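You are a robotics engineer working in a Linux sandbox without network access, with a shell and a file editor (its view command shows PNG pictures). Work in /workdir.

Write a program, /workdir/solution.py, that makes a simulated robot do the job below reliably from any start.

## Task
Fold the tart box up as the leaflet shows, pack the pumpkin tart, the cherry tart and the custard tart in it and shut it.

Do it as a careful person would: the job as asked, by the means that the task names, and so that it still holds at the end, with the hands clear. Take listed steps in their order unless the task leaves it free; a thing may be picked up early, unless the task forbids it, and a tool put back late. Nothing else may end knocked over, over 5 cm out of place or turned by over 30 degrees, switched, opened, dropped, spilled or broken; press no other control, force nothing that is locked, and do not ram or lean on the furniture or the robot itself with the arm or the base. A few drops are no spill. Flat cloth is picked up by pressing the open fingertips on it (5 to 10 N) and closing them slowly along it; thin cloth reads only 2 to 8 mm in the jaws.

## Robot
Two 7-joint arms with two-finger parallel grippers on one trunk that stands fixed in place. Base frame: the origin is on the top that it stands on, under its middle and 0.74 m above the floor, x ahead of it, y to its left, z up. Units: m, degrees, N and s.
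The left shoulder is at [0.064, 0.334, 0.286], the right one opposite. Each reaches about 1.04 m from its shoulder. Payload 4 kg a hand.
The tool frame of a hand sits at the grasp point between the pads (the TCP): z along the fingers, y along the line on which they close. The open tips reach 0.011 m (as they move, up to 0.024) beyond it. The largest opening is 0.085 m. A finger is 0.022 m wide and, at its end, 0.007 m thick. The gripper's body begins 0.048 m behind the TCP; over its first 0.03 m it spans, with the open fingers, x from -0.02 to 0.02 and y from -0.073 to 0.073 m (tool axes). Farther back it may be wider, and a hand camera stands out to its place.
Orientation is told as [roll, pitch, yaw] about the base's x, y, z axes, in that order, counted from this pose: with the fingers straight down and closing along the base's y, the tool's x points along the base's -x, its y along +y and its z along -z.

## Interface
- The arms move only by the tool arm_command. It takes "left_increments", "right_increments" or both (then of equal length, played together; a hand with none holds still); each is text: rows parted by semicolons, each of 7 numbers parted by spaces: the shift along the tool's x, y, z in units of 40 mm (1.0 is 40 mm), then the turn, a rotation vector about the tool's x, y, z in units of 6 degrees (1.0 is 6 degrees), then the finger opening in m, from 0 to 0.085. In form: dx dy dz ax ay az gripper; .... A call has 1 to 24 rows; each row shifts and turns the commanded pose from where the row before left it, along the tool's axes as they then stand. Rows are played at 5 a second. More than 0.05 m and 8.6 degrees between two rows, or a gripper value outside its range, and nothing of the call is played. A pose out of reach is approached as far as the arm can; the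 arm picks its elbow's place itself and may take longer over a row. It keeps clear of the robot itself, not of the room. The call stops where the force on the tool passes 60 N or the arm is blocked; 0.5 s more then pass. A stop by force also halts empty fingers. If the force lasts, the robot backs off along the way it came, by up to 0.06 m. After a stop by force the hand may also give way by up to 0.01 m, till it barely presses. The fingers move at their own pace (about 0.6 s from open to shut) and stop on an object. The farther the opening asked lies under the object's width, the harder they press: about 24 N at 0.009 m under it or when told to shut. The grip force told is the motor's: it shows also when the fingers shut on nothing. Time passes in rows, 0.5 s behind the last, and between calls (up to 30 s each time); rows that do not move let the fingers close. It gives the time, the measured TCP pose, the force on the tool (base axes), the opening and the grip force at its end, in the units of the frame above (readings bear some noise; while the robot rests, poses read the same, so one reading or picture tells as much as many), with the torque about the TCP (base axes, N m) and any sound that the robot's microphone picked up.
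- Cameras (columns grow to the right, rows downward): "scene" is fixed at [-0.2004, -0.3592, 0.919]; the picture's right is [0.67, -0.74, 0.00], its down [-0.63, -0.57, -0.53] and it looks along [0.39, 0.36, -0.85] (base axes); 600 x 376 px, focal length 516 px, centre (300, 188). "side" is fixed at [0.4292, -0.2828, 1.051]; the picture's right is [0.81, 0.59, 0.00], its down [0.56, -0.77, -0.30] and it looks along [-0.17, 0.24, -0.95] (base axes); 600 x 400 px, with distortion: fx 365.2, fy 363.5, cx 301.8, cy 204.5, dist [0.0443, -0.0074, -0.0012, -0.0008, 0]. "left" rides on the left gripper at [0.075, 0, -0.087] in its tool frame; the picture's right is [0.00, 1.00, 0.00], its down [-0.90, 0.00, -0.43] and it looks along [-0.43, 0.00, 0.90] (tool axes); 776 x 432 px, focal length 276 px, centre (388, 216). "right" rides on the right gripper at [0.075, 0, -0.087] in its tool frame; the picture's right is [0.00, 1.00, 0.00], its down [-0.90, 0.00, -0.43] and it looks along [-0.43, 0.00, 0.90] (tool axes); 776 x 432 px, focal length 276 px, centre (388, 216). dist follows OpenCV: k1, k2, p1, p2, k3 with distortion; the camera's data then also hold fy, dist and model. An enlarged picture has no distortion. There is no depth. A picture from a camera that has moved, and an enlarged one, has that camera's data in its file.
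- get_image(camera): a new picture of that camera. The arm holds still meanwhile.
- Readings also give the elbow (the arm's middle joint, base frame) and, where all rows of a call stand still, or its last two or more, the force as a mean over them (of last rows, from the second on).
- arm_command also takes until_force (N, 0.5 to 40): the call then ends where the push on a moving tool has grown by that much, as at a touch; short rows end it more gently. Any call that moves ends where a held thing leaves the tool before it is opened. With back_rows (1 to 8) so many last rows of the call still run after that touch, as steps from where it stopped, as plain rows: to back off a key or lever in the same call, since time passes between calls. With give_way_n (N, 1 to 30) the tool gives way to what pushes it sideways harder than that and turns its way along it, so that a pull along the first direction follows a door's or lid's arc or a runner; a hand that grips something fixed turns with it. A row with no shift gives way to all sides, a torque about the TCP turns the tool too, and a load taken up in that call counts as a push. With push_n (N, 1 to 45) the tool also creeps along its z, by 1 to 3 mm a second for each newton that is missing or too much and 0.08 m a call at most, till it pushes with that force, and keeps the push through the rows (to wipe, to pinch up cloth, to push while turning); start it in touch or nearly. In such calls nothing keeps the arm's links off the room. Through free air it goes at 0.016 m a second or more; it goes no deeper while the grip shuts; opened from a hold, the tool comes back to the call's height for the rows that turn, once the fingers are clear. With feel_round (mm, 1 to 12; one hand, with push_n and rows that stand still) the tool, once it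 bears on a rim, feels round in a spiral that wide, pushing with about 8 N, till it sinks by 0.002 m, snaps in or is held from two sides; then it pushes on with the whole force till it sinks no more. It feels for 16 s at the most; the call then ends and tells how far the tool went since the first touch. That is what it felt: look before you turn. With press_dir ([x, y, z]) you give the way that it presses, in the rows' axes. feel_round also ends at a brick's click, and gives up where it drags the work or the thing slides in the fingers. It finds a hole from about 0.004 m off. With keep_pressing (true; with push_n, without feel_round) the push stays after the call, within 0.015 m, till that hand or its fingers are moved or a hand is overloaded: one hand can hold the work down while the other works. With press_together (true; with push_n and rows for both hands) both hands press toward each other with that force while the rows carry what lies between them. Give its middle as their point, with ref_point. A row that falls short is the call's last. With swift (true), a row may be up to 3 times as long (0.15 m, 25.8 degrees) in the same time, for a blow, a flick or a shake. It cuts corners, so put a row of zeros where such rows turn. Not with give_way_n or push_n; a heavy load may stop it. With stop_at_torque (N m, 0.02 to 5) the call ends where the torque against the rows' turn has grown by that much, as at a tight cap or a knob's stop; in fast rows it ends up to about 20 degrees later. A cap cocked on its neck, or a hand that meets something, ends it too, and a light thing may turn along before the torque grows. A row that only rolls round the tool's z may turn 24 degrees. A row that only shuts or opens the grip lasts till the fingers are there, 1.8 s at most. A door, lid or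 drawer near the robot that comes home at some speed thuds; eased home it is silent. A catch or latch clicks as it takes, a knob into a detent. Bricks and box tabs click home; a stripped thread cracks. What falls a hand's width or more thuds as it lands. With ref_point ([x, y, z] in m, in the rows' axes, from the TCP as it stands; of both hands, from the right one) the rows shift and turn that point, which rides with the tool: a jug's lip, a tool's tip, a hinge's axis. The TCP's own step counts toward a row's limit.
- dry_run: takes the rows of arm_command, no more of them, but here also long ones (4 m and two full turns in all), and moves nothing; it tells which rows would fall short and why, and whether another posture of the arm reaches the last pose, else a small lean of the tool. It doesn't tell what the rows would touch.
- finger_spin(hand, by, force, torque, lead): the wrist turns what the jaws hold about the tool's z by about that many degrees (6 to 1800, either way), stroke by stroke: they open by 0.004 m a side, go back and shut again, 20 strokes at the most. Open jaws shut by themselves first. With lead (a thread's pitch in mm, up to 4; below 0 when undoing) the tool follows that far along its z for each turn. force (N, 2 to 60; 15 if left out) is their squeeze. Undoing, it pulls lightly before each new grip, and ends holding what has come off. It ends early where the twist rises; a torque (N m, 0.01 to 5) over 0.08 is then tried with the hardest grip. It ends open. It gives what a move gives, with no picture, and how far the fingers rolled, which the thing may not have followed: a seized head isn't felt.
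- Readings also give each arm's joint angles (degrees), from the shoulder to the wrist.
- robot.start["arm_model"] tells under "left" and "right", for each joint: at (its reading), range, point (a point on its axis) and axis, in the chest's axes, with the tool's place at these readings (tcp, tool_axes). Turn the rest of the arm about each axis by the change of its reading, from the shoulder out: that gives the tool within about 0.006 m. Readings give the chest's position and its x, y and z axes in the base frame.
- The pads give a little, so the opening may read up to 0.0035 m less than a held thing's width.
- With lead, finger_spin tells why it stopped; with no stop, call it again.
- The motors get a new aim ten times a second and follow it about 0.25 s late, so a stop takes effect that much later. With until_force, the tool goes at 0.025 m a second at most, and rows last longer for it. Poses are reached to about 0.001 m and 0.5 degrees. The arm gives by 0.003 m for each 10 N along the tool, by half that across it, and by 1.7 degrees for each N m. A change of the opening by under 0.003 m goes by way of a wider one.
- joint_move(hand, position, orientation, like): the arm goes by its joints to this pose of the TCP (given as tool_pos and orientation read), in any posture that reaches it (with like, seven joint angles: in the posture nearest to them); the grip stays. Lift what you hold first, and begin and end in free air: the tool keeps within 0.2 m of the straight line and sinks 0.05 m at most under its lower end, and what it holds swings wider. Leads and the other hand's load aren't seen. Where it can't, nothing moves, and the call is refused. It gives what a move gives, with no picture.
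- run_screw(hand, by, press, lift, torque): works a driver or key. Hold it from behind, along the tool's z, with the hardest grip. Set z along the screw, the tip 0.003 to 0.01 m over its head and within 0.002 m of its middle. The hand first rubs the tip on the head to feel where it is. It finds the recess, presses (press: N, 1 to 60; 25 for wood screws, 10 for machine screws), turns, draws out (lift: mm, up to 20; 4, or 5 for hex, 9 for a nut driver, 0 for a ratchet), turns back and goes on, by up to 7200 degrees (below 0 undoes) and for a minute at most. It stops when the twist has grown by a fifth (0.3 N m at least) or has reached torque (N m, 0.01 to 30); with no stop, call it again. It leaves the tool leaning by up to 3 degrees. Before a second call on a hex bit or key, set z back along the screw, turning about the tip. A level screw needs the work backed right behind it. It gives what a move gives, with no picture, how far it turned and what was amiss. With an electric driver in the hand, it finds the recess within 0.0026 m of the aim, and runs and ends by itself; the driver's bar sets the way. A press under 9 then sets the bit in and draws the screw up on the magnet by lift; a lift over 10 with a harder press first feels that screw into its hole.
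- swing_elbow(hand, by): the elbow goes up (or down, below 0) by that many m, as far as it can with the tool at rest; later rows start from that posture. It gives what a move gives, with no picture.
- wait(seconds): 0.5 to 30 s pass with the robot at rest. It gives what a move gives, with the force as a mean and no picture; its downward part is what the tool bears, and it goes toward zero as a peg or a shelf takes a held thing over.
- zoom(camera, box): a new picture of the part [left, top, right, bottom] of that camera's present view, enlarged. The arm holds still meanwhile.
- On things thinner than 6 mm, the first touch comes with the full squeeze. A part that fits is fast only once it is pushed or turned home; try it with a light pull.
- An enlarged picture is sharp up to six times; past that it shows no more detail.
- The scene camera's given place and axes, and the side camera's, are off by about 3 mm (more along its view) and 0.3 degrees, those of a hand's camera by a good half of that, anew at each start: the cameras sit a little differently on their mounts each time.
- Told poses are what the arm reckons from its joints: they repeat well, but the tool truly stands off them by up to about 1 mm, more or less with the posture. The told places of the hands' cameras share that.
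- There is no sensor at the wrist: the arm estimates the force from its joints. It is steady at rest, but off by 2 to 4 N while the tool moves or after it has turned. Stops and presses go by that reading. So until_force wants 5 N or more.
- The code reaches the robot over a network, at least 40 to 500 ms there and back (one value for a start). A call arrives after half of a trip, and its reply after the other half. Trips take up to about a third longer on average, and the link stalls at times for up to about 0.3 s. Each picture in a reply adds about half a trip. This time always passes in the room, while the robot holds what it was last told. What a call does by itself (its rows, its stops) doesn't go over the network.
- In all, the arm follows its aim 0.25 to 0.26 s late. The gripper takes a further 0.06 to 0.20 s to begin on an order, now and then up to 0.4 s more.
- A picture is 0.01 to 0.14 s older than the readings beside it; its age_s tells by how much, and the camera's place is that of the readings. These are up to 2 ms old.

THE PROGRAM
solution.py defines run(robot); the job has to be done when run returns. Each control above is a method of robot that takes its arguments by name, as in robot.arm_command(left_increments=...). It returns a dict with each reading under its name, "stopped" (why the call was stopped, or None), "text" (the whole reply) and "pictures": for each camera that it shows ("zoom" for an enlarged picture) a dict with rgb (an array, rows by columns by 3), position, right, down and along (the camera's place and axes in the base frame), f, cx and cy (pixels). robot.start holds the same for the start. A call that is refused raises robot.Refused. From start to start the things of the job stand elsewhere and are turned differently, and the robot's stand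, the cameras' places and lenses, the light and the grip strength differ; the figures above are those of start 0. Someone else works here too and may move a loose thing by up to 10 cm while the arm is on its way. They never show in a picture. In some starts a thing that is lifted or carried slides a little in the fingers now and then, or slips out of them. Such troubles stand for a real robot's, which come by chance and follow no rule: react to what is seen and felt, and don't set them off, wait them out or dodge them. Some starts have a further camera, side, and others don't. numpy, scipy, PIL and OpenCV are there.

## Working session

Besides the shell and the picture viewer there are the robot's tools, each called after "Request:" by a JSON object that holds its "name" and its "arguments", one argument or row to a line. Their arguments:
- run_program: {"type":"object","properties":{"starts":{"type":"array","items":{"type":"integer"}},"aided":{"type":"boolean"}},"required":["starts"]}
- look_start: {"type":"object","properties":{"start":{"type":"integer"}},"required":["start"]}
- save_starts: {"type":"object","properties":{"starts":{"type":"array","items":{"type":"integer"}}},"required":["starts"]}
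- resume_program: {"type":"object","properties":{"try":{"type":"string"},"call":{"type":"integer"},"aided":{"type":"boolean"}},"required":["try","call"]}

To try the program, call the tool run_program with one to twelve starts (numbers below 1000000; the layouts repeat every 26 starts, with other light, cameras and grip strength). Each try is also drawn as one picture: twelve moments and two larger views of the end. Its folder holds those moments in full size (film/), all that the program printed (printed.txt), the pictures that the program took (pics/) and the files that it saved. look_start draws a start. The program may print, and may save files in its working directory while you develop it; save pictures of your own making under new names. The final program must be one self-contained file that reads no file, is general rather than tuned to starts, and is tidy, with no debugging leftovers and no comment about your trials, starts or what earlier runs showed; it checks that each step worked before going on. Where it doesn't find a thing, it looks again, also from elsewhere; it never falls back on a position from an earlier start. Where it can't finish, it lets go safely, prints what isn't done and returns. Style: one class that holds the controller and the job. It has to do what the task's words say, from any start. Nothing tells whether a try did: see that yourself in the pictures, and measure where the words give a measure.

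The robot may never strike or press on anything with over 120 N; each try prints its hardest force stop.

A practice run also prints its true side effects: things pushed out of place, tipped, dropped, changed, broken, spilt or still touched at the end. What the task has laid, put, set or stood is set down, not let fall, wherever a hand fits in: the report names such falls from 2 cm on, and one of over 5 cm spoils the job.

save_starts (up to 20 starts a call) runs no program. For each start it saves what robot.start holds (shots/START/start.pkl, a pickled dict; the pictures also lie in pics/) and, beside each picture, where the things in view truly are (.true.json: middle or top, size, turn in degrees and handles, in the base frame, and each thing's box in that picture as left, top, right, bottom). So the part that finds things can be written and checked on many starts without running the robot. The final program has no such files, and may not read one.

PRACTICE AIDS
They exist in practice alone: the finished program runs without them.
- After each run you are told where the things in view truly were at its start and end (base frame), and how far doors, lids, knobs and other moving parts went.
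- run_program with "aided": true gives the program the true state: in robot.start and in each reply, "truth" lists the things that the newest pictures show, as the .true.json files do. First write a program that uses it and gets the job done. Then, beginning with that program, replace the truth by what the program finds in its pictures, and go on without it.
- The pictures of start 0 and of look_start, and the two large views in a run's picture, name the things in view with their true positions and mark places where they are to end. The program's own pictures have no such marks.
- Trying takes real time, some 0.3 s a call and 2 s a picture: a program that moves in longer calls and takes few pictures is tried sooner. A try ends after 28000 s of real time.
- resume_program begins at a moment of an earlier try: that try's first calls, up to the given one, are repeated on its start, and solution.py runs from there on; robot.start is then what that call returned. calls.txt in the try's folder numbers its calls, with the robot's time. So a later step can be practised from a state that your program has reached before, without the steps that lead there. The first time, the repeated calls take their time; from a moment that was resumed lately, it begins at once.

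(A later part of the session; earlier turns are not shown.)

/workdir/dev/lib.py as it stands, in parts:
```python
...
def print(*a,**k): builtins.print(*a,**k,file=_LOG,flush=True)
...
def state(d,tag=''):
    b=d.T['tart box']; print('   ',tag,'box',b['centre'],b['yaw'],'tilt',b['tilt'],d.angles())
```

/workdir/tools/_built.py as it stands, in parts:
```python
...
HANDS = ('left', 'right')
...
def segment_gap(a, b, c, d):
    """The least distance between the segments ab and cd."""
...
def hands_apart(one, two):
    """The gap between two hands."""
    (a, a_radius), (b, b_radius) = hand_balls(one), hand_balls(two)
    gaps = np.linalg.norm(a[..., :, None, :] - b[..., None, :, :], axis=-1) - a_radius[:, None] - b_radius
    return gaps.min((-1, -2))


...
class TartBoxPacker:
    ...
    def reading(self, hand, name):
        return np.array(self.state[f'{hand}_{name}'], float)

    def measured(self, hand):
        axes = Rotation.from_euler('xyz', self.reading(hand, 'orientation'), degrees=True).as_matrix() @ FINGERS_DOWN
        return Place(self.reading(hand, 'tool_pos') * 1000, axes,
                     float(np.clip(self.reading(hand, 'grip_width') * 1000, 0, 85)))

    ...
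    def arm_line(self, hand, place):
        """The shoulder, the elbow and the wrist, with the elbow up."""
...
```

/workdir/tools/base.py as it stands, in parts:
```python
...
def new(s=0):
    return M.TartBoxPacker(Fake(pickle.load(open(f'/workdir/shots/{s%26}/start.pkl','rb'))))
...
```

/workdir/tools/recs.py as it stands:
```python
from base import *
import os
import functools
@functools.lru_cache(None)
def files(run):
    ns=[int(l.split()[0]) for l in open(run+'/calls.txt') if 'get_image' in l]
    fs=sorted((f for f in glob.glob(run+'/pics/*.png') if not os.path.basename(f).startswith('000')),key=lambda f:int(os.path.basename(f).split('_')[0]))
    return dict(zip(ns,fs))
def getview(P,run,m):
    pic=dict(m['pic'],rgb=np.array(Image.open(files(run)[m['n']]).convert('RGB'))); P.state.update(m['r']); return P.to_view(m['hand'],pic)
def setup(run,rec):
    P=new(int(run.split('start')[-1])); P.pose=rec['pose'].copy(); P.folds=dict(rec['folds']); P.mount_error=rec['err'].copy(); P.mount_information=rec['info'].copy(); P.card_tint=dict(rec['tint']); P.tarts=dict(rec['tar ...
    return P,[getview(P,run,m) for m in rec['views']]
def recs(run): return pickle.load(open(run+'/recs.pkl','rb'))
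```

View /workdir/runs/048_start0/film.png

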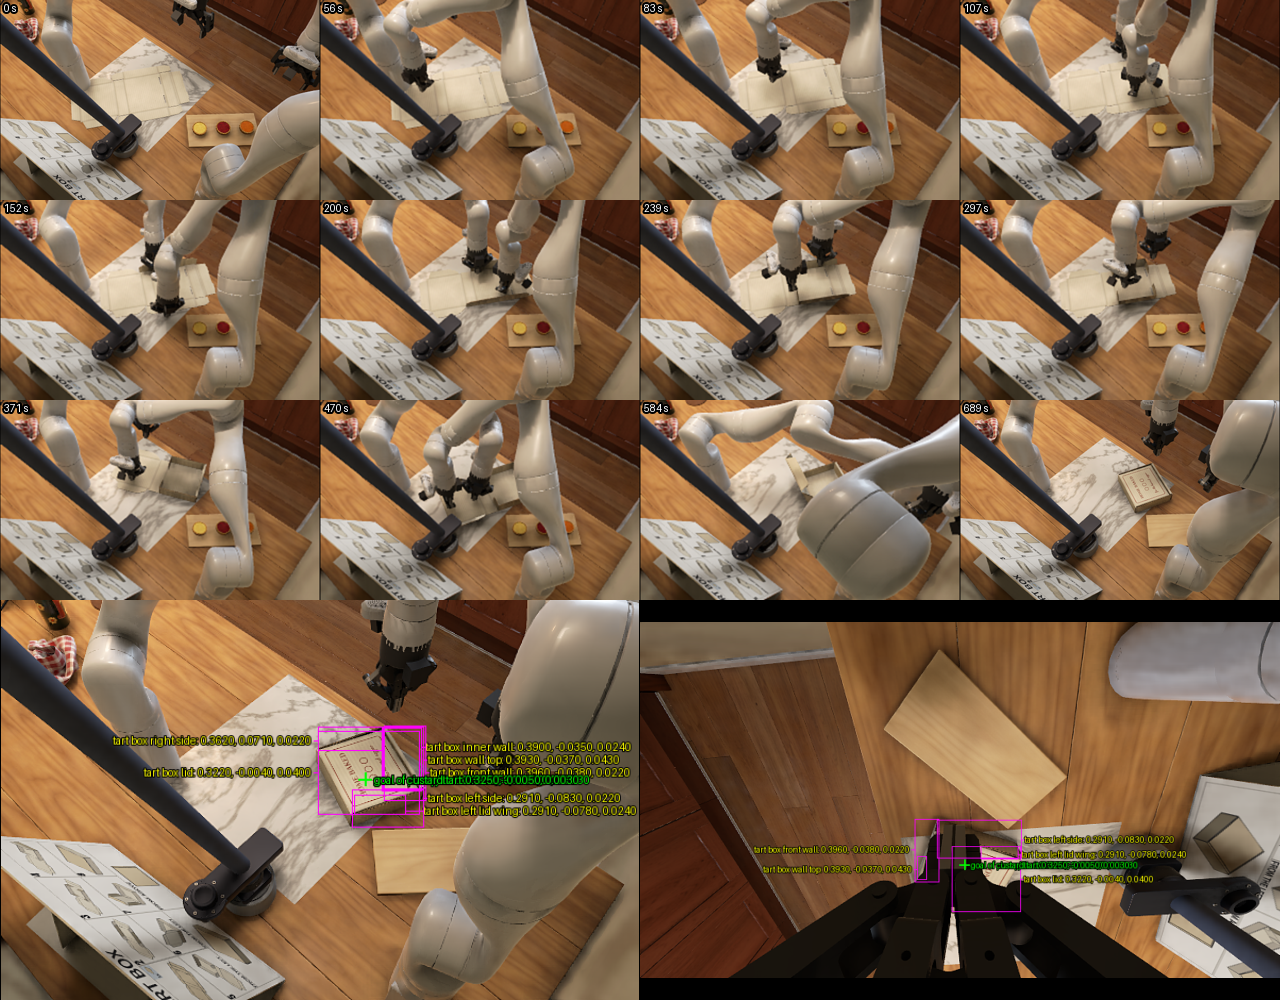

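```bash
cd /workdir; cat > tools/tr.sh <<'E'
#!/bin/bash
# tr.sh RUN FROM TO [width]
awk -v a=$2 -v b=$3 '$1+0>=a && $1+0<=b' /workdir/runs/$1/trace.txt | grep -v '^##' | sed -E 's/ +/ /g; s/\[ /[/g; s/ \]/]/g; s/stopped in row ([0-9]+) .(left|right) hand.: the force on the tool changed.*/TOUCH/' | cut -c1-${4:-130}
E
chmod +x tools/tr.sh; tools/tr.sh 048_start7 15 40 90 | grep shift_box; echo; tools/tr.sh 048_start7 193 202; echo; tools/tr.sh 048_start22 47 54; echo; tools/tr.sh 048_start22 94 116 330
```

```text
18 t55 shift_box<shift_box r [-0.5 229.8 59.] F[0.2 0.3 0.8] g0.0 el49 
19 t56 hold_down<shift_box r [-0.5 229.9 11.4] F[0.4 2. 2.] g0.0 el49 
21 t59 hold_down<shift_box r [-0.6 229.9 1.4] F[4.7 -1.4 15.7] g0.0 el48 
22 t61 shift_box<shift_box r [-51.4 209.3 1.5] F[4.7 2.3 16.7] g0.0 el52 
23 t62 lift_hands<shift_box r [0.3 230.7 68.1] F[-0.7 -1.5 -0.2] g0.0 el56 
26 t64 shift_box<shift_box r [0.1 229.2 57.5] F[0.3 -1.5 -0.1] g0.0 el59 
27 t65 hold_down<shift_box r [-0.1 229.9 10.5] F[-0.3 -2.5 0.4] g0.0 el58 
29 t68 hold_down<shift_box r [0.1 230. 1.5] F[6. -0.9 16.5] g0.0 el54 
30 t68 shift_box<shift_box r [-5.3 226.9 1.7] F[7. 6. 13.7] g0.0 el52 
31 t70 lift_hands<shift_box r [0.5 230.3 69.3] F[-0.4 1.5 -1.4] g0.0 el55 
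34 t71 shift_box<shift_box r [0.1 229.8 56.4] F[-0.2 0.6 -0.1] g0.0 el60 
35 t72 hold_down<shift_box r [0.1 229.2 9.5] F[0.4 0.6 -0.6] g0.0 el59 
37 t75 hold_down<shift_box r [0. 229.9 1.6] F[2.9 3.1 15.5] g0.0 el58 
38 t76 shift_box<shift_box r [-0.4 229.7 1.6] F[0.3 3.7 13.] g0.0 el55 
39 t77 lift_hands<shift_box r [-0.2 230. 69.5] F[-1.8 3.4 -1.] g0.0 el59 

195 t333 fold l [-9.2 -181. 5.9] F[-0.2 -0.9 -1.5] g0.0 el31 
196 t334 feel_down<feel_table l [-10. -180.6 -0.8] F[0.8 0.9 0.7] g0.0 el31 TOUCH
197 t337 fold l [-9.8 -164. 38.3] F[1.9 -10.4 1.1] g0.0 el32 
198 t339 fold l [-9.5 -129.2 35.1] F[1.2 -3.6 1.8] g0.0 el30 
199 t341 fold l [-9.7 -61.1 47.8] F[-0.7 -2.3 4.9] g0.0 el29 
200 t346 fold l [-9.7 -61.5 33.1] F[1.2 -0. 5.3] g33.3 el99 stopped in row 23 (left hand): the force on the tool passed its limit 
201 t348 lift_hands<withdraw l [-9.3 -60.9 73.] F[1.8 1.8 -1.] g27.2 el99 r [26. 46.6 75.] F[0.5 0.3 -3.2] g0.0 el3 stopped in row
202 t349 lift_hands<withdraw l [-10. -61.5 75.6] F[2. 1.5 -1.4] g25.6 el99 r [24.1 49.3 74.6] F[-0.3 0.4 -2.5] g0.0 el2 

47 t122 feel_down<hold_down r [-56.8 -50.4 4.1] F[0.6 0.6 0.9] g0.0 el119 TOUCH
48 t123 hold_down r [-56.7 -50.3 2.8] F[8.5 -11.6 35.2] g0.0 el112 
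51 t126 raise_edge<fold l [141.8 -49.8 5.3] F[0.7 1.3 -1.4] g0.0 el105 
52 t128 feel_down<feel_table l [142.2 -49.2 -1.2] F[-1.2 -0.8 1.1] g0.0 el103 TOUCH
53 t129 raise_edge<fold l [142.2 -49.1 -1.2] F[-0.9 -0.8 0.5] g0.0 el103 stopped in row 1 (left hand): the arm was blocked (hand o
54 t130 lift_hands<withdraw l [142.3 -49.4 75.1] F[-0.6 -0.1 -0.3] g0.0 el110 r [-52.7 -44.4 53.1] F[1.7 -0.1 -1.] g0.0 el112 

95 t219 hold_down l [46.4 -41.8 11.3] F[0.8 -0.1 -1.2] g0.0 el100 
96 t221 feel_down<hold_down l [47. -41.7 4.1] F[-1.2 -0.5 2.3] g0.0 el97 TOUCH
97 t222 hold_down l [47.2 -41.8 3.] F[-1.3 -5.3 19.4] g0.0 el96 
100 t227 fold r [-54.4 62.7 14.1] F[-1.5 3. -1.2] g0.0 el157 right hand out of reach, approached as far as the arm can: row 13 (row 13: the arm would meet the other arm; short by 0.006 m and 0.0 degrees)
101 t228 lift_hands<withdraw l [46.1 -40.3 68.4] F[-1.3 0.8 -0.5] g0.0 el90 r [-54. 62.6 74.7] F[-1.3 0.8 -1.9] g0.0 el153 
104 t233 travel l [48.5 -42.3 74.] F[-1.6 -0. 1.3] g0.0 el90 r [-73.9 86.4 73.2] F[-0. -0.4 0.2] g0.0 el248 right hand out of reach, approached as far as the arm can: row 4 (row 4: the arm would meet the other arm; short by 0.016 m and 8.0 degrees)
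105 t234 lift_hands<withdraw r [-74.1 86.3 93.1] F[-1.6 -0.8 1.4] g0.0 el242 
108 t238 travel l [48. -41.3 72.9] F[-1.1 0.8 0.5] g0.0 el85 r [-120.8 98.3 69.8] F[0. -1.5 0.2] g0.0 el218 
111 t241 hold_down l [47.5 -43. 10.2] F[-1.4 1. 0.8] g0.0 el83 
112 t243 feel_down<hold_down l [47.6 -42.1 4.] F[-0.2 -0.6 3.] g0.0 el79 TOUCH
113 t244 hold_down l [48. -42.1 3.1] F[0.6 -1.6 18.7] g0.0 el77 
116 t249 fold r [-53.3 73.5 14.1] F[-1.5 3.6 -0.6] g0.0 el314 right hand out of reach, approached as far as the arm can: row 12 (row 12: the arm would meet the other arm; short by 0.003 m and 0.0 degrees)
```

```bash
cd /workdir; for r in 048_start0 048_start1 047_start7; do grep -B6 -A1 "heard: click" runs/$r/trace.txt | grep -v '^##' | sed -E 's/ +/ /g' | cut -c1-75; echo; done; cd tools; python - <<'E'
from recs import *
P=new(22)
def gaps(P,actual):
    L=[]
    for h in HANDS:
        m=P.measured(h); j=[*P.arm_line(h,m),m.point-100*m.axes[:,2]]
        if actual: j[1]=P.reading(h,'elbow')*1000
        L.append(list(zip(j,j[1:])))
    return np.array([[segment_gap(*a,*b) for b in L[1]] for a in L[0]])
for run in ('048_start22','048_start7','048_start0','048_start1'):
  for rec in recs('/workdir/runs/'+run):
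    m=rec['views'][0]; P.state.update(m['r']); g,a=gaps(P,0),gaps(P,1)
    dev=[np.linalg.norm(P.reading(h,'elbow')*1000-P.arm_line(h,P.measured(h))[1]) for h in HANDS]
    if min(g.ravel()[:-1].min(),a.ravel()[:-1].min())<125 or max(dev)>170: print(run,m['n'],'model %.0f'%g.ravel()[:-1].min(),np.unravel_index(g.ravel()[:-1].argmin(),(3,3)),'actual %.0f'%a.ravel()[:-1].min(),np.unravel_index(a.ravel()[:-1].argmin(),(3,3)),np.round(dev),'hands %.0f'%hands_apart(*[P.measured(h) for h in HANDS]))
E
```

```text
162 t346 fold r [-10. -64.7 23.7] F[-0.5 -7.7 0.2] g28.4 el100 stopped in r
163 t347 fold r [ -9.5 -68.3 8.6] F[ 2.4 -5.6 0.1] g22.4 el99 stopped in ro
164 t348 fold r [ -9.6 -68.3 8.5] F[ 0. -4.7 2.7] g22.4 el99 
165 t350 fold r [ -9.4 -73.8 8.4] F[-0.3 -6.9 3.4] g11.2 el98 
166 t353 set_grip<fold r [ -9.2 -74.9 9.5] F[ 0.7 -0.2 -1. ] g30.4 el97 
167 t355 fold r [ -9.2 -70.2 56.3] F[ 1.2 0.3 -1.9] g0.0 el101 
168 t357 feel_down<fold r [ -9.4 -69.6 43.2] F[-3.9 0.4 15.2] g0.0 el99 hea
169 t358 lift_hands<check l [23.3 48.3 56.9] F[ 2.6 -0.6 0.1] g0.0 el3 r [ 

151 t311 fold l [ 10. -127.3 33.6] F[ 1.5 -5.6 3.9] g0.0 el49 
152 t313 fold l [ 9.8 -59.2 46.7] F[ 1.5 -1.8 5.8] g0.0 el59 
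153 t319 fold l [ 9.4 -67.5 5.5] F[0.8 0.1 3.2] g22.9 el9 
154 t320 fold l [ 9.4 -74.2 6.2] F[ 1.1 -1.9 4.8] g9.2 el9 
155 t322 set_grip<fold l [ 9.4 -74.3 7.1] F[ 0.5 1.2 -1.5] g30.1 el9 
156 t324 fold l [ 9.6 -72.8 53.8] F[0.9 1.1 0.5] g0.0 el9 
157 t326 feel_down<fold l [ 9.3 -71.3 43.2] F[ 1.9 -2. 20.5] g0.0 el9 heard
158 t327 lift_hands<check l [ 9.5 -72.7 74.3] F[ 0.2 -2.4 0.7] g0.0 el9 r [

197 t344 fold l [ -10. -128. 35.7] F[ 2.8 -6.5 3. ] g0.0 el12 
198 t346 fold l [-10.3 -60.3 47.8] F[ 1. -2. 4.9] g0.0 el12 
199 t351 fold l [-11.3 -68.7 6.9] F[-0.3 -1. 6.8] g21.7 el78 
200 t353 fold l [-11.1 -75.1 6.8] F[-0.6 -5.3 4.9] g9.7 el80 
201 t355 set_grip<fold l [-11.1 -75.1 7.9] F[0.2 0.3 2.5] g30.4 el80 
202 t357 fold l [-10.2 -72.4 53.9] F[0.4 1. 1.7] g0.0 el85 
203 t358 feel_down<fold l [-10.5 -72.6 43.3] F[ 5.2 2.4 23.7] g0.0 el84 hea
204 t360 lift_hands<check l [-11. -72.6 75. ] F[ 0.2 -0.4 -1.9] g0.0 el86 r

048_start22 32 model 228 (np.int64(2), np.int64(1)) actual 228 (np.int64(2), np.int64(1)) [  3. 211.] hands 132
048_start22 44 model 125 (np.int64(0), np.int64(2)) actual 116 (np.int64(1), np.int64(1)) [112. 127.] hands 100
048_start22 49 model 149 (np.int64(1), np.int64(1)) actual 108 (np.int64(1), np.int64(1)) [112. 112.] hands 114
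048_start22 55 model 129 (np.int64(0), np.int64(1)) actual 116 (np.int64(1), np.int64(1)) [110. 112.] hands 97
048_start22 63 model 150 (np.int64(0), np.int64(2)) actual 113 (np.int64(1), np.int64(1)) [110. 108.] hands 114
048_start22 75 model 132 (np.int64(0), np.int64(2)) actual 113 (np.int64(1), np.int64(1)) [116. 109.] hands 80
048_start22 79 model 229 (np.int64(2), np.int64(1)) actual 229 (np.int64(2), np.int64(1)) [  3. 222.] hands 129
048_start22 87 model 238 (np.int64(2), np.int64(1)) actual 238 (np.int64(2), np.int64(1)) [  3. 192.] hands 135
048_start22 106 model 133 (np.int64(1), np.int64(1)) actual 130 (np.int64(0), np.int64(1)) [ 90. 242.] hands 93
048_start22 109 model 134 (np.int64(1), np.int64(1)) actual 154 (np.int64(0), np.int64(2)) [ 85. 218.] hands 130
048_start22 114 model 131 (np.int64(1), np.int64(1)) actual 165 (np.int64(0), np.int64(2)) [ 77. 218.] hands 152
048_start0 94 model 201 (np.int64(1), np.int64(1)) actual 197 (np.int64(1), np.int64(1)) [ 40. 224.] hands 107
048_start0 99 model 193 (np.int64(1), np.int64(2)) actual 200 (np.int64(1), np.int64(1)) [ 36. 224.] hands 106
048_start0 105 model 153 (np.int64(1), np.int64(1)) actual 151 (np.int64(1), np.int64(1)) [ 39. 225.] hands 64
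048_start0 124 model 183 (np.int64(1), np.int64(1)) actual 181 (np.int64(1), np.int64(1)) [  5. 269.] hands 103
048_start0 129 model 213 (np.int64(1), np.int64(1)) actual 197 (np.int64(1), np.int64(1)) [  5. 269.] hands 110
048_start0 135 model 153 (np.int64(1), np.int64(1)) actual 143 (np.int64(1), np.int64(1)) [  9. 265.] hands 64
048_start0 173 model 162 (np.int64(1), np.int64(1)) actual 161 (np.int64(1), np.int64(1)) [  7. 233.] hands 61
048_start0 178 model 185 (np.int64(2), np.int64(1)) actual 185 (np.int64(2), np.int64(1)) [  7. 233.] hands 78
048_start0 188 model 166 (np.int64(1), np.int64(1)) actual 165 (np.int64(1), np.int64(1)) [  8. 228.] hands 54
048_start0 191 model 174 (np.int64(1), np.int64(1)) actual 171 (np.int64(1), np.int64(1)) [  6. 247.] hands 60
048_start0 196 model 163 (np.int64(0), np.int64(1)) actual 162 (np.int64(0), np.int64(1)) [  2. 247.] hands 76
048_start0 206 model 160 (np.int64(1), np.int64(2)) actual 158 (np.int64(1), np.int64(1)) [  8. 238.] hands 52
048_start0 221 model 146 (np.int64(0), np.int64(1)) actual 93 (np.int64(1), np.int64(1)) [  6. 200.] hands 71
048_start0 226 model 128 (np.int64(0), np.int64(2)) actual 94 (np.int64(1), np.int64(1)) [  7. 200.] hands 97
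048_start0 237 model 146 (np.int64(0), np.int64(2)) actual 124 (np.int64(1), np.int64(1)) [  5. 126.] hands 62
048_start1 28 model 187 (np.int64(0), np.int64(2)) actual 197 (np.int64(0), np.int64(2)) [ 30. 171.] hands 112
048_start1 33 model 184 (np.int64(0), np.int64(1)) actual 196 (np.int64(0), np.int64(2)) [ 37. 171.] hands 123
```

```bash
cd /workdir; ls; wc -l src/* dev/* tools/*; cat tools/build.sh
```

```text
__pycache__
data
dev
last
pics
runs
shots
solution.py
src
start0
tools
   331 src/a_head.py
   131 src/b_ctl.py
   271 src/c_plan.py
   339 src/d_see.py
   123 src/e_look.py
   418 src/f_job.py
     2 src/z_run.py
   104 dev/devsub.py
    16 dev/e1.py
    22 dev/e10.py
    13 dev/e11.py
    25 dev/e12.py
    18 dev/e13.py
    26 dev/e14.py
    19 dev/e15.py
    32 dev/e16.py
    11 dev/e17.py
    73 dev/e18.py
    45 dev/e19.py
    16 dev/e2.py
    45 dev/e20.py
    22 dev/e21.py
    33 dev/e3.py
    33 dev/e4.py
    34 dev/e5.py
    32 dev/e6.py
    16 dev/e7.py
    17 dev/e8.py
    18 dev/e9.py
    22 dev/front_a.py
    13 dev/front_b.py
   137 dev/lib.py
     2 dev/mk.sh
   117 dev/ops.py
    23 dev/s1.py
  1613 tools/_built.py
    35 tools/base.py
    27 tools/brief.py
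     6 tools/build.sh
    19 tools/draw.py
     6 tools/ed.py
    19 tools/geom.py
    18 tools/grip.py
     2 tools/last.sh
    25 tools/layouts.py
     6 tools/mos.py
    14 tools/recs.py
    22 tools/rect.py
    15 tools/summ.py
    41 tools/sweep.py
    18 tools/t_dbg.py
    20 tools/t_feas.py
    11 tools/t_feas2.py
    11 tools/t_flat.py
    34 tools/t_flow.py
    22 tools/t_map.py
    18 tools/t_mean.py
    14 tools/t_plan.py
     8 tools/t_see.py
    21 tools/t_tart.py
    13 tools/t_tart2.py
    23 tools/t_why.py
     3 tools/tr.sh
  4683 total
#!/bin/bash
# build.sh final | dev USE_TRUTH MAX_BAD [extra.py]
cd /workdir
if [ "$1" = final ]; then cat src/[a-z]_*.py > solution.py
else (cat src/[a-y]_*.py dev/devsub.py; echo "USE_TRUTH=${2:-0}; MAX_BAD=${3:-3}"; [ -n "$4" ] && cat $4) > solution.py; fi
python -c "import ast;ast.parse(open('solution.py').read())" && wc -l solution.py
```

```bash
cd /workdir; cat src/a_head.py
```

```text
"""Folds the tart box, packs the pumpkin, cherry and custard tarts in it and shuts it.

Lengths are in mm and angles in degrees; metres appear only in the robot's own calls.
The box frame lies under the middle of the box's floor: X points to a side wall, Y to
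the lid, Z up. A box pose is (x, y, yaw) in the robot's base frame.
"""
import functools
import itertools
import re
from collections import namedtuple

import cv2
import numpy as np
from scipy import ndimage, sparse, spatial
from scipy.sparse import csgraph
from scipy.spatial.transform import Rotation

HANDS = ('left', 'right')
OTHER = {'left': 'right', 'right': 'left'}
UP = np.array([0.0, 0.0, 1.0])

# ---------------------------------------------------------------- the robot
FINGERS_DOWN = np.diag([-1.0, 1.0, -1.0])
UPPER_ARM, FOREARM, WRIST = 421.0, 314.0, 309.0
TABLE_HEIGHT = 740.0
LEAST_SLACK, AMPLE_SLACK = -5.0, 25.0
MAST = ((0, 0, 0), (0, 0, 60), 44), ((35, 0, 80), (-60, 0, 150), 40), ((-25, 0, 120), (-110, 0, 800), 32)

# ---------------------------------------------------------------- the things
CARD = 3.0
TART_RADIUS, TART_TOP = 26.5, 17.0
BOARD_HEIGHT, BOARD_OUTLINE = 10.0, [(-130, -65), (130, -65), (130, 65), (-130, 65)]
BOARD_POINTS = np.array(list(itertools.product(range(-125, 126, 10), range(-60, 61, 10), [BOARD_HEIGHT])))
# Each tart's filling: the range of its hue in Lab, and the least depth of its colour.
FILLINGS = {'pumpkin': (44, 64, 0.55), 'cherry': (15, 44, 0.4), 'custard': (74, 110, 0.42)}
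TARTS = tuple(FILLINGS)
TART_GRIP = 48.0
# How far the hand is sent past a card's edge to grip it by friction; the arm gives about 2 N for each mm.
EDGE_PRESS = 10.5
# Where each tart goes in the box frame, and the way that the hand faces there.
TART_SLOTS = {'pumpkin': (42, 21, 0), 'cherry': (-42, 21, 0), 'custard': (0, -26, -90)}
SIDE_NAMES = {1: 'right', -1: 'left'}


def mirrored(name, parent, corners):
    """A panel on the +X side and its twin on the -X side."""
    return {(name, s): (parent if isinstance(parent, str) else (parent[0], s), [(s * x, y) for x, y in corners])
            for s in (1, -1)}


# Each panel: its parent and its outline in the flat blank, beginning with its crease.
PANELS = {
    'floor': (None, [(-84, -76.5), (84, -76.5), (84, 76.5), (-84, 76.5)]),
    **mirrored('side', 'floor', [(84, 73.4), (84, -73.4), (125.2, -73.4), (125.2, 73.4)]),
    **mirrored('front ear', ('side',), [(123.3, -73.4), (87.2, -73.4), (87.2, -126.5), (113.3, -126.5),
                                        (123.3, -106.5)]),
    **mirrored('back ear', ('side',), [(123.3, 73.4), (87.2, 73.4), (87.2, 121.5), (113.3, 121.5), (123.3, 101.5)]),
    'front': ('floor', [(-85.5, -76.5), (85.5, -76.5), (85.5, -117.8), (-85.5, -117.8)]),
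    'rim': ('front', [(-81.5, -117.8), (81.5, -117.8), (81.5, -124.5), (-81.5, -124.5)]),
    'inner': ('rim', [(-81.5, -124.5), (81.5, -124.5), (78.5, -164), (-78.5, -164)]),
    'back': ('floor', [(-84, 76.5), (84, 76.5), (84, 117.4), (-84, 117.4)]),
    'lid': ('back', [(-79.6, 117.4), (79.6, 117.4), (79.6, 260.3), (-79.6, 260.3)]),
    **mirrored('wing', 'lid', [(79.6, 255), (79.6, 124), (88, 125.7), (100, 138), (112.3, 159), (112.3, 241.5)]),
    'flap': ('lid', [(-74.8, 260.3), (74.8, 260.3), (62.7, 293.4), (-62.7, 293.4)]),
}
CREASES = [name for name in PANELS if name != 'floor']
SLOTS = [[(s * 28, -72), (s * 65, -72), (s * 65, -67.5), (s * 28, -67.5)] for s in (1, -1)]
TABS = (28, 65)

# The map of the table top: its corner in the base frame, its cell and its shape.
MAP_CORNER, MAP_CELL, MAP_SHAPE = np.array([-240.0, -780.0]), 3.0, (340, 520)
MAP_POINTS = np.dstack([*(MAP_CORNER[:, None, None] + MAP_CELL * np.indices(MAP_SHAPE)), np.zeros(MAP_SHAPE)])

# A hand's place: the TCP, the tool's axes as columns, and the finger opening.
Place = namedtuple('Place', 'point axes grip')
# A picture: colours, where the robot hides nothing, and the camera's data.
View = namedtuple('View', 'hand colour clear origin axes focal centre')
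# Edge samples as one view shows them: their index, base-frame point, pixel, outward image normal,
# pixels per mm, and the width in pixels of the card's dark cut face beyond them.
Edges = namedtuple('Edges', 'index point pixel across scale band')
# One way to do a step: the working hand's key places in the box frame (the first is its hover), the choices
# of key places for the other hand, what the step's method needs to know, and the most slack that each hand has this way.
Way = namedtuple('Way', 'keys helps detail hands', defaults=(dict.fromkeys(HANDS, AMPLE_SLACK),))
# A step of the job: the folds that it leaves, its ways, the force that holds the card down, its method, and the
# tart that it fetches.
Step = namedtuple('Step', 'name folds ways force method tart', defaults=(None,))


class Trouble(Exception):
    """A step did not come off."""


def unit(v):
    v = np.asarray(v, float)
    return v / np.maximum(np.linalg.norm(v, axis=-1, keepdims=True), 1e-9)


def wrap(angle):
    return (np.asarray(angle) + 180.0) % 360.0 - 180.0


def heading(angle):
    """The level unit vector at this angle."""
    a = np.radians(angle)
    return np.stack([np.cos(a), np.sin(a), np.zeros_like(a)], -1)


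def bearing(v):
    return np.degrees(np.arctan2(v[..., 1], v[..., 0]))


def turn(axis, angle):
    return Rotation.from_rotvec(np.multiply.outer(np.radians(angle), axis)).as_matrix()


def dot(a, b):
    return np.einsum('...i,...i', a, b)


def yawed(angle):
    ahead = heading(angle)
    return np.stack([ahead, heading(np.add(angle, 90)), np.broadcast_to(UP, ahead.shape)], -1)


def placed(points, pose):
    """Box-frame points in the base frame; with many poses, one set for each."""
    pose = np.asarray(pose, float)
    shift = pose * (1, 1, 0)
    return np.asarray(points, float) @ yawed(pose[..., 2]).swapaxes(-1, -2) + (
        shift[..., None, :] if pose.ndim > 1 else shift)


def in_base(place, pose):
    """A hand's box-frame place in the base frame; with many poses, one for each."""
    spin = yawed(pose[..., 2])
    return Place(spin @ place.point + pose * (1, 1, 0), spin @ place.axes, place.grip)


def stacked(places):
    return Place(np.array([one.point for one in places]), np.array([one.axes for one in places]),
                 max(one.grip for one in places))


def in_box(points, pose):
    """Base-frame points in the box frame."""
    return (np.asarray(points, float) - pose * np.array([1, 1, 0])) @ yawed(pose[2])


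def along_outline(corners, step):
    """Points along a convex outline, and the outward normal at each."""
    corners = np.array([(x, y, 0.0) for x, y in corners])
    points, normals = [], []
    for a, b in zip(corners, np.roll(corners, -1, 0)):
        count = max(1, int(round(np.linalg.norm(b - a) / step)))
        normal = unit(np.cross(b - a, UP))
        normal *= np.sign(normal @ (a - corners.mean(0)))
        points += [a + (b - a) * (i + 0.5) / count for i in range(count)]
        normals += [normal] * count
    return np.array(points), np.array(normals)


@functools.lru_cache(None)
def half_planes(corners):
    middles, normals = along_outline(corners, 1e6)
    return normals[:, :2].T, (middles * normals).sum(1)


def outside_by(corners, points):
    """How far points lie outside a convex outline (below 0: inside)."""
    normals, offsets = half_planes(tuple(corners))
    return (points[..., :2] @ normals - offsets).max(-1)


def segment_gap(a, b, c, d):
    """The least distance between the segments ab and cd."""
    u, v, w = b - a, d - c, a - c
    uu, uv, vv, uw, vw = dot(u, u), dot(u, v), dot(v, v), dot(u, w), dot(v, w)
    s = np.clip((uv * vw - vv * uw) / np.maximum(uu * vv - uv * uv, 1e-6), 0, 1)
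    t = np.clip((uv * s + vw) / np.maximum(vv, 1e-6), 0, 1)
    s = np.clip((uv * t - uw) / np.maximum(uu, 1e-6), 0, 1)
    return np.linalg.norm(w + s[..., None] * u - t[..., None] * v, axis=-1)


def tip_length(grip):
    """How far the fingertips reach beyond the TCP at this opening."""
    return np.sqrt(57.05 ** 2 - (grip / 2 - 5) ** 2) - 32


def tips_at(x, y, z, facing, lean=(0, 0), grip=0.0):
    """Fingertips at a point, the camera toward `facing`, the wrist shifted by the slope `lean`."""
    down = unit([-lean[0], -lean[1], -1])
    ahead = heading(facing)
    ahead = unit(ahead - down * (ahead @ down))
    axes = np.column_stack([ahead, np.cross(down, ahead), down])
    return Place(np.array([x, y, z], float) - down * tip_length(grip), axes, grip)


def fingertips(place):
    return place.point + place.axes[:, 2] * tip_length(place.grip)


def raised(place, by):
    return place._replace(point=place.point + UP * by)


def panel_frames(folds):
    """For each panel the turn and shift that take it from the flat blank to its place."""
    frames = {'floor': (np.eye(3), np.zeros(3))}
    for name in CREASES:
        pivot, axis = CREASE_LINES[name]
        spin, shift = frames[PANELS[name][0]]
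        fold = turn(axis, folds[name])
        frames[name] = (spin @ fold, shift + spin @ (pivot - fold @ pivot))
    return frames


def crease_line(name):
    middles, normals = along_outline(PANELS[name][1], 1e6)
    return middles[0] + UP * CARD / 2, np.cross(-normals[0], UP)


CREASE_LINES = {name: crease_line(name) for name in CREASES}


def edge_samples():
    """Points on the panels' edges: panel, point, outward normal, and the crease there (-1: a cut edge)."""
    names, rows = list(PANELS), []
    for index, (name, (parent, corners)) in enumerate(PANELS.items()):
        for point, normal in zip(*along_outline(corners, 5.0)):
            beyond = [other for other in names if outside_by(PANELS[other][1], point + 0.7 * normal) < 0]
            if name == 'inner' and normal[1] < -0.9 and TABS[0] - 3 < abs(point[0]) < TABS[1] + 3:
                continue
            if not beyond:
                rows.append((index, point, normal, -1))
            elif beyond[0] == parent or PANELS[beyond[0]][0] == name:
                rows.append((index, point, normal, CREASES.index(name if beyond[0] == parent else beyond[0])))
    for corners in SLOTS:
        rows += [(0, point, -normal, -1) for point, normal in zip(*along_outline(corners, 5.0))]
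    return [np.array(column) for column in zip(*rows)]


EDGE_PANEL, EDGE_POINT, EDGE_NORMAL, EDGE_CREASE = edge_samples()


def lineage(name):
    return [] if name == 'floor' else [name] + lineage(PANELS[name][0])


# CARRIES[panel, crease]: the panel moves when this crease folds.
CARRIES = np.array([[crease in lineage(name) for crease in CREASES] for name in PANELS])


def card_points(folds, step=20.0, filled=False):
    """Points on the card in the box frame: along the panels' edges, or all over them."""
    frames, points = panel_frames(folds), []
    for name, (_, corners) in PANELS.items():
        flat = np.vstack([along_outline(corners, step)[0], [(x, y, 0) for x, y in corners]])
        if filled:
            low, high = flat.min(0), flat.max(0)
            grid = np.array(list(itertools.product(np.arange(low[0], high[0], step), np.arange(low[1], high[1], step),
                                                   [0.0])))
            flat = np.vstack([flat, grid[outside_by(corners, grid) < -5]])
        points.append((flat + UP * CARD / 2) @ frames[name][0].T + frames[name][1])
    return np.vstack(points)


def card_above(folds, height):
    """The points of the card above a height, made ready for distance queries."""
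    points = card_points(folds, 12, filled=True)
    return spatial.KDTree(np.vstack([points[points[:, 2] > height], 2000 * UP]))


def lid_point(back, lid, along, inward=0.0):
    """(Y, Z) of a point `along` the lid from its crease and `inward` of its face."""
    a, b = np.radians([back, back + lid])
    return (76.5 + 40.9 * np.cos(a) + along * np.cos(b) - inward * np.sin(b),
            1.5 + 40.9 * np.sin(a) + along * np.sin(b) + inward * np.cos(b))


def hand_blocks(grip):
    """The gripper as blocks (low corner, high corner) in its tool frame; the last ones are its cameras."""
    half, tip = grip / 2, tip_length(grip)
    finger = [((-11.5, half, tip - 38), (11.5, half + 8, tip)),
              ((-13, half, tip - 50), (13, half + 14, tip - 8)),
              ((-19, half * 0.75, tip - 56), (19, half + 22, tip - 38)),
              ((-20, 0, -90), (20, 58 + half / 3, -53)),
              ((-19, half * 0.55, -60), (19, 36 + half * 0.9, tip - 52))]
    twin = [((x0, -y1, z0), (x1, -y0, z1)) for (x0, y0, z0), (x1, y1, z1) in finger]
    return np.array(finger + twin + [((-58, -44, -170), (38, 44, -84)), ((30, -18, -120), (100, 18, -84)),
                                     ((28, -49, -164), (80, 49, -120))], float)


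def hand_balls(place):
    """The gripper and the wrist as balls: their middles for each of the places, and their radii."""
    half, tip = place.grip / 2, tip_length(place.grip)
    pairs = [(0, half + 2, tip - 12, 13), (0, half + 4, tip - 34, 19), (0, half * 0.6 + 20, -42, 24),
             (0, half / 3 + 40, -66, 26), (54, 26, -150, 29)]
    balls = np.array([(x, s * y, z, radius) for x, y, z, radius in pairs for s in (1, -1)] + [
        (-36, 0, -100, 25), (50, 0, -101, 22), (79, 0, -101, 23), (0, 0, -100, 43),
        *[(0, 0, z, 46) for z in np.linspace(-150, -WRIST, 4)]])
    return place.point[..., None, :] + balls[:, :3] @ place.axes.swapaxes(-1, -2), balls[:, 3]


def hands_apart(one, two):
    """The gap between two hands."""
    (a, a_radius), (b, b_radius) = hand_balls(one), hand_balls(two)
    gaps = np.linalg.norm(a[..., :, None, :] - b[..., None, :, :], axis=-1) - a_radius[:, None] - b_radius
    return gaps.min((-1, -2))


def signed_distance(free, cell):
    """For each cell the distance to the nearest cell that is not free; below 0 within those."""
    return (np.where(free, ndimage.distance_transform_edt(free) - 0.5,
                     0.5 - ndimage.distance_transform_edt(~free)) * cell).astype(np.float32)


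def on_map(values, points, coarseness=1):
    """The values that a map of the table top, or of the room above it, has at these points."""
    cells = ((points - (*MAP_CORNER, 0)) / (coarseness * MAP_CELL) + 0.5).astype(int)[..., :values.ndim]
    return values.take(np.ravel_multi_index(np.moveaxis(cells, -1, 0), values.shape, mode='clip'))


def near_points(points, radius):
    """The cells of the map within a radius of any of the points."""
    mask = np.zeros(MAP_SHAPE, np.uint8)
    for point in points:
        row, column = np.round((point[:2] - MAP_CORNER) / MAP_CELL).astype(int).tolist()
        cv2.circle(mask, (column, row), round(radius / MAP_CELL), 1, -1)
    return mask > 0
```

```bash
cd /workdir; cat src/b_ctl.py
```

```text
class TartBoxPacker:
    """The controller and the job."""

    def __init__(self, robot):
        self.robot = robot
        self.state = dict(robot.start)
        chest = np.array(self.state['chest position'])
        self.shoulder = {hand: (chest + np.array(robot.start['arm_model'][hand]['point'][0]) * (1, 1, 0)) * 1000
                         for hand in HANDS}
        self.aim = {hand: self.measured(hand) for hand in HANDS}
        self.heard, self.loaded = '', False
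        self.mount_error = np.zeros(12)
        self.mount_information = np.diag(np.tile([2.0, 2.0, 4.0, 0.2, 0.2, 0.2], 2) ** -2.0)
        self.card_tint = {hand: np.array([0.01, 0.22]) for hand in HANDS}
        self.pose = self.board = self.free = self.table = self.room = None
        self.folds = dict.fromkeys(CREASES, 0.0)
        self.tarts, self.plan, self.rests, self.elbow_room = {}, {}, {}, {}

    # ================================================================ moving

    def call(self, name, **arguments):
        reply = getattr(self.robot, name)(**arguments)
        self.state.update(reply)
        self.heard += ' '.join(re.findall(r'heard:.*', reply['text']))
        return reply

    def reading(self, hand, name):
        return np.array(self.state[f'{hand}_{name}'], float)

    def measured(self, hand):
        axes = Rotation.from_euler('xyz', self.reading(hand, 'orientation'), degrees=True).as_matrix() @ FINGERS_DOWN
        return Place(self.reading(hand, 'tool_pos') * 1000, axes,
                     float(np.clip(self.reading(hand, 'grip_width') * 1000, 0, 85)))

    def resync(self, *hands):
        """Takes the measured pose for the commanded one, as it is in free air and after a stop."""
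        for hand in hands:
            self.aim[hand] = self.measured(hand)._replace(grip=self.aim[hand].grip)

    def cut_into_rows(self, paths, step):
        """The places after each row, for paths of equal length that are played together."""
        rows, last = {hand: [] for hand in paths}, dict(self.aim)
        for goals in zip(*paths.values()):
            goals = dict(zip(paths, goals))
            shift = {hand: goals[hand].point - last[hand].point for hand in paths}
            spin = {hand: Rotation.from_matrix(last[hand].axes.T @ goals[hand].axes).as_rotvec() for hand in paths}
            count = 1 + int(max(max(np.linalg.norm(shift[hand]) / step, np.degrees(np.linalg.norm(spin[hand])) / 8.5)
                                for hand in paths))
            for hand, share in itertools.product(paths, np.arange(1, count + 1) / count):
                rows[hand].append(Place(last[hand].point + share * shift[hand],
                                        last[hand].axes @ Rotation.from_rotvec(share * spin[hand]).as_matrix(),
                                        goals[hand].grip))
            last = goals
        return rows

    def increments(self, hand, places):
        text = []
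        for before, after in zip([self.aim[hand]] + places, places):
            numbers = [*(after.point - before.point) @ before.axes / 40,
                       *Rotation.from_matrix(before.axes.T @ after.axes).as_rotvec(degrees=True) / 6, after.grip / 1000]
            text.append(' '.join(f'{number:.5f}' for number in numbers))
        return ';'.join(text)

    def move(self, paths, step=40.0, **options):
        """Plays a base-frame path for each given hand; tells whether a touch ended it."""
        rows, restarts = self.cut_into_rows(paths, step), 0
        while any(rows.values()):
            reply = self.call('arm_command', **options,
                              **{f'{hand}_increments': self.increments(hand, rows[hand][:24]) for hand in rows})
            stop, short = reply['stopped'] or '', 'out of reach' in reply['text']
            last_row = re.search(r'stopped in row (\d+)', reply['text'])
            played = int(last_row.group(1)) if last_row else 24
            self.aim.update({hand: rows[hand][:played][-1] for hand in rows})
            if stop or short or 'push_n' in options:
                self.resync(*rows)
            if 'as much as was asked' in stop:
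                return True
            if 'left the tool' in stop and not self.loaded and restarts < 6:
                rows = self.cut_into_rows({hand: rows[hand][played - 1:] for hand in rows}, step)
                restarts += 1
            elif stop or short:
                raise Trouble(stop or 'a place was out of reach')
            else:
                rows = {hand: rows[hand][24:] for hand in rows}
        return False

    def play(self, hand, places, step=40.0, **options):
        """Plays one hand's path, given in the box frame."""
        return self.move({hand: [in_base(place, self.pose) for place in places]}, step, **options)

    def pause(self, seconds):
        self.call('wait', seconds=seconds)

    def set_grip(self, hand, grip):
        """Opens or shuts the fingers in place, and gives their opening."""
        self.move({hand: [self.aim[hand]._replace(grip=grip)] * 3})
        return self.measured(hand).grip

    def feel_down(self, hand, depth, force):
        """Lowers a hand till it touches; gives the height of its fingertips, or None without a touch."""
        if self.move({hand: [raised(self.aim[hand], -depth)]}, until_force=force):
            return fingertips(self.measured(hand))[2]
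        return None

    def hold_down(self, hand, place, force):
        """Presses the shut fingers on the card at a box-frame place, and leaves them pressing."""
        self.play(hand, [raised(place, 8)], 20)
        height = self.feel_down(hand, 18, 9)
        if height is None or abs(height - CARD) > 4:
            raise Trouble('the holding finger did not land on the card')
        self.move({hand: [self.aim[hand]] * 3}, push_n=force, keep_pressing=True)

    def lift_hands(self, *hands, height=75.0):
        """Lifts the fingertips straight up into free air."""
        rises = {hand: height - fingertips(self.aim[hand])[2] for hand in hands}
        paths = {hand: [raised(self.aim[hand], max(rise, 20))] for hand, rise in rises.items() if rise > 1}
        if paths:
            self.move(paths, 30)
        self.resync(*hands)

    def jump(self, hand, place):
        """Goes to a base-frame place by the joints, into the posture with the elbow up."""
        side = 1 if hand == 'left' else -1
        swing = bearing(place.point - self.shoulder[hand])
        like = [-side * swing, 0, 0, 95, 0, 80, -side * wrap(bearing(place.axes[:, 0]) - swing)]
        reply = self.call('joint_move', hand=hand, position=(place.point / 1000).tolist(), like=list(map(float, like)),
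                          orientation=Rotation.from_matrix(place.axes @ FINGERS_DOWN).as_euler('xyz', True).tolist())
        self.resync(hand)
        if reply['stopped']:
            raise Trouble(reply['stopped'])
```

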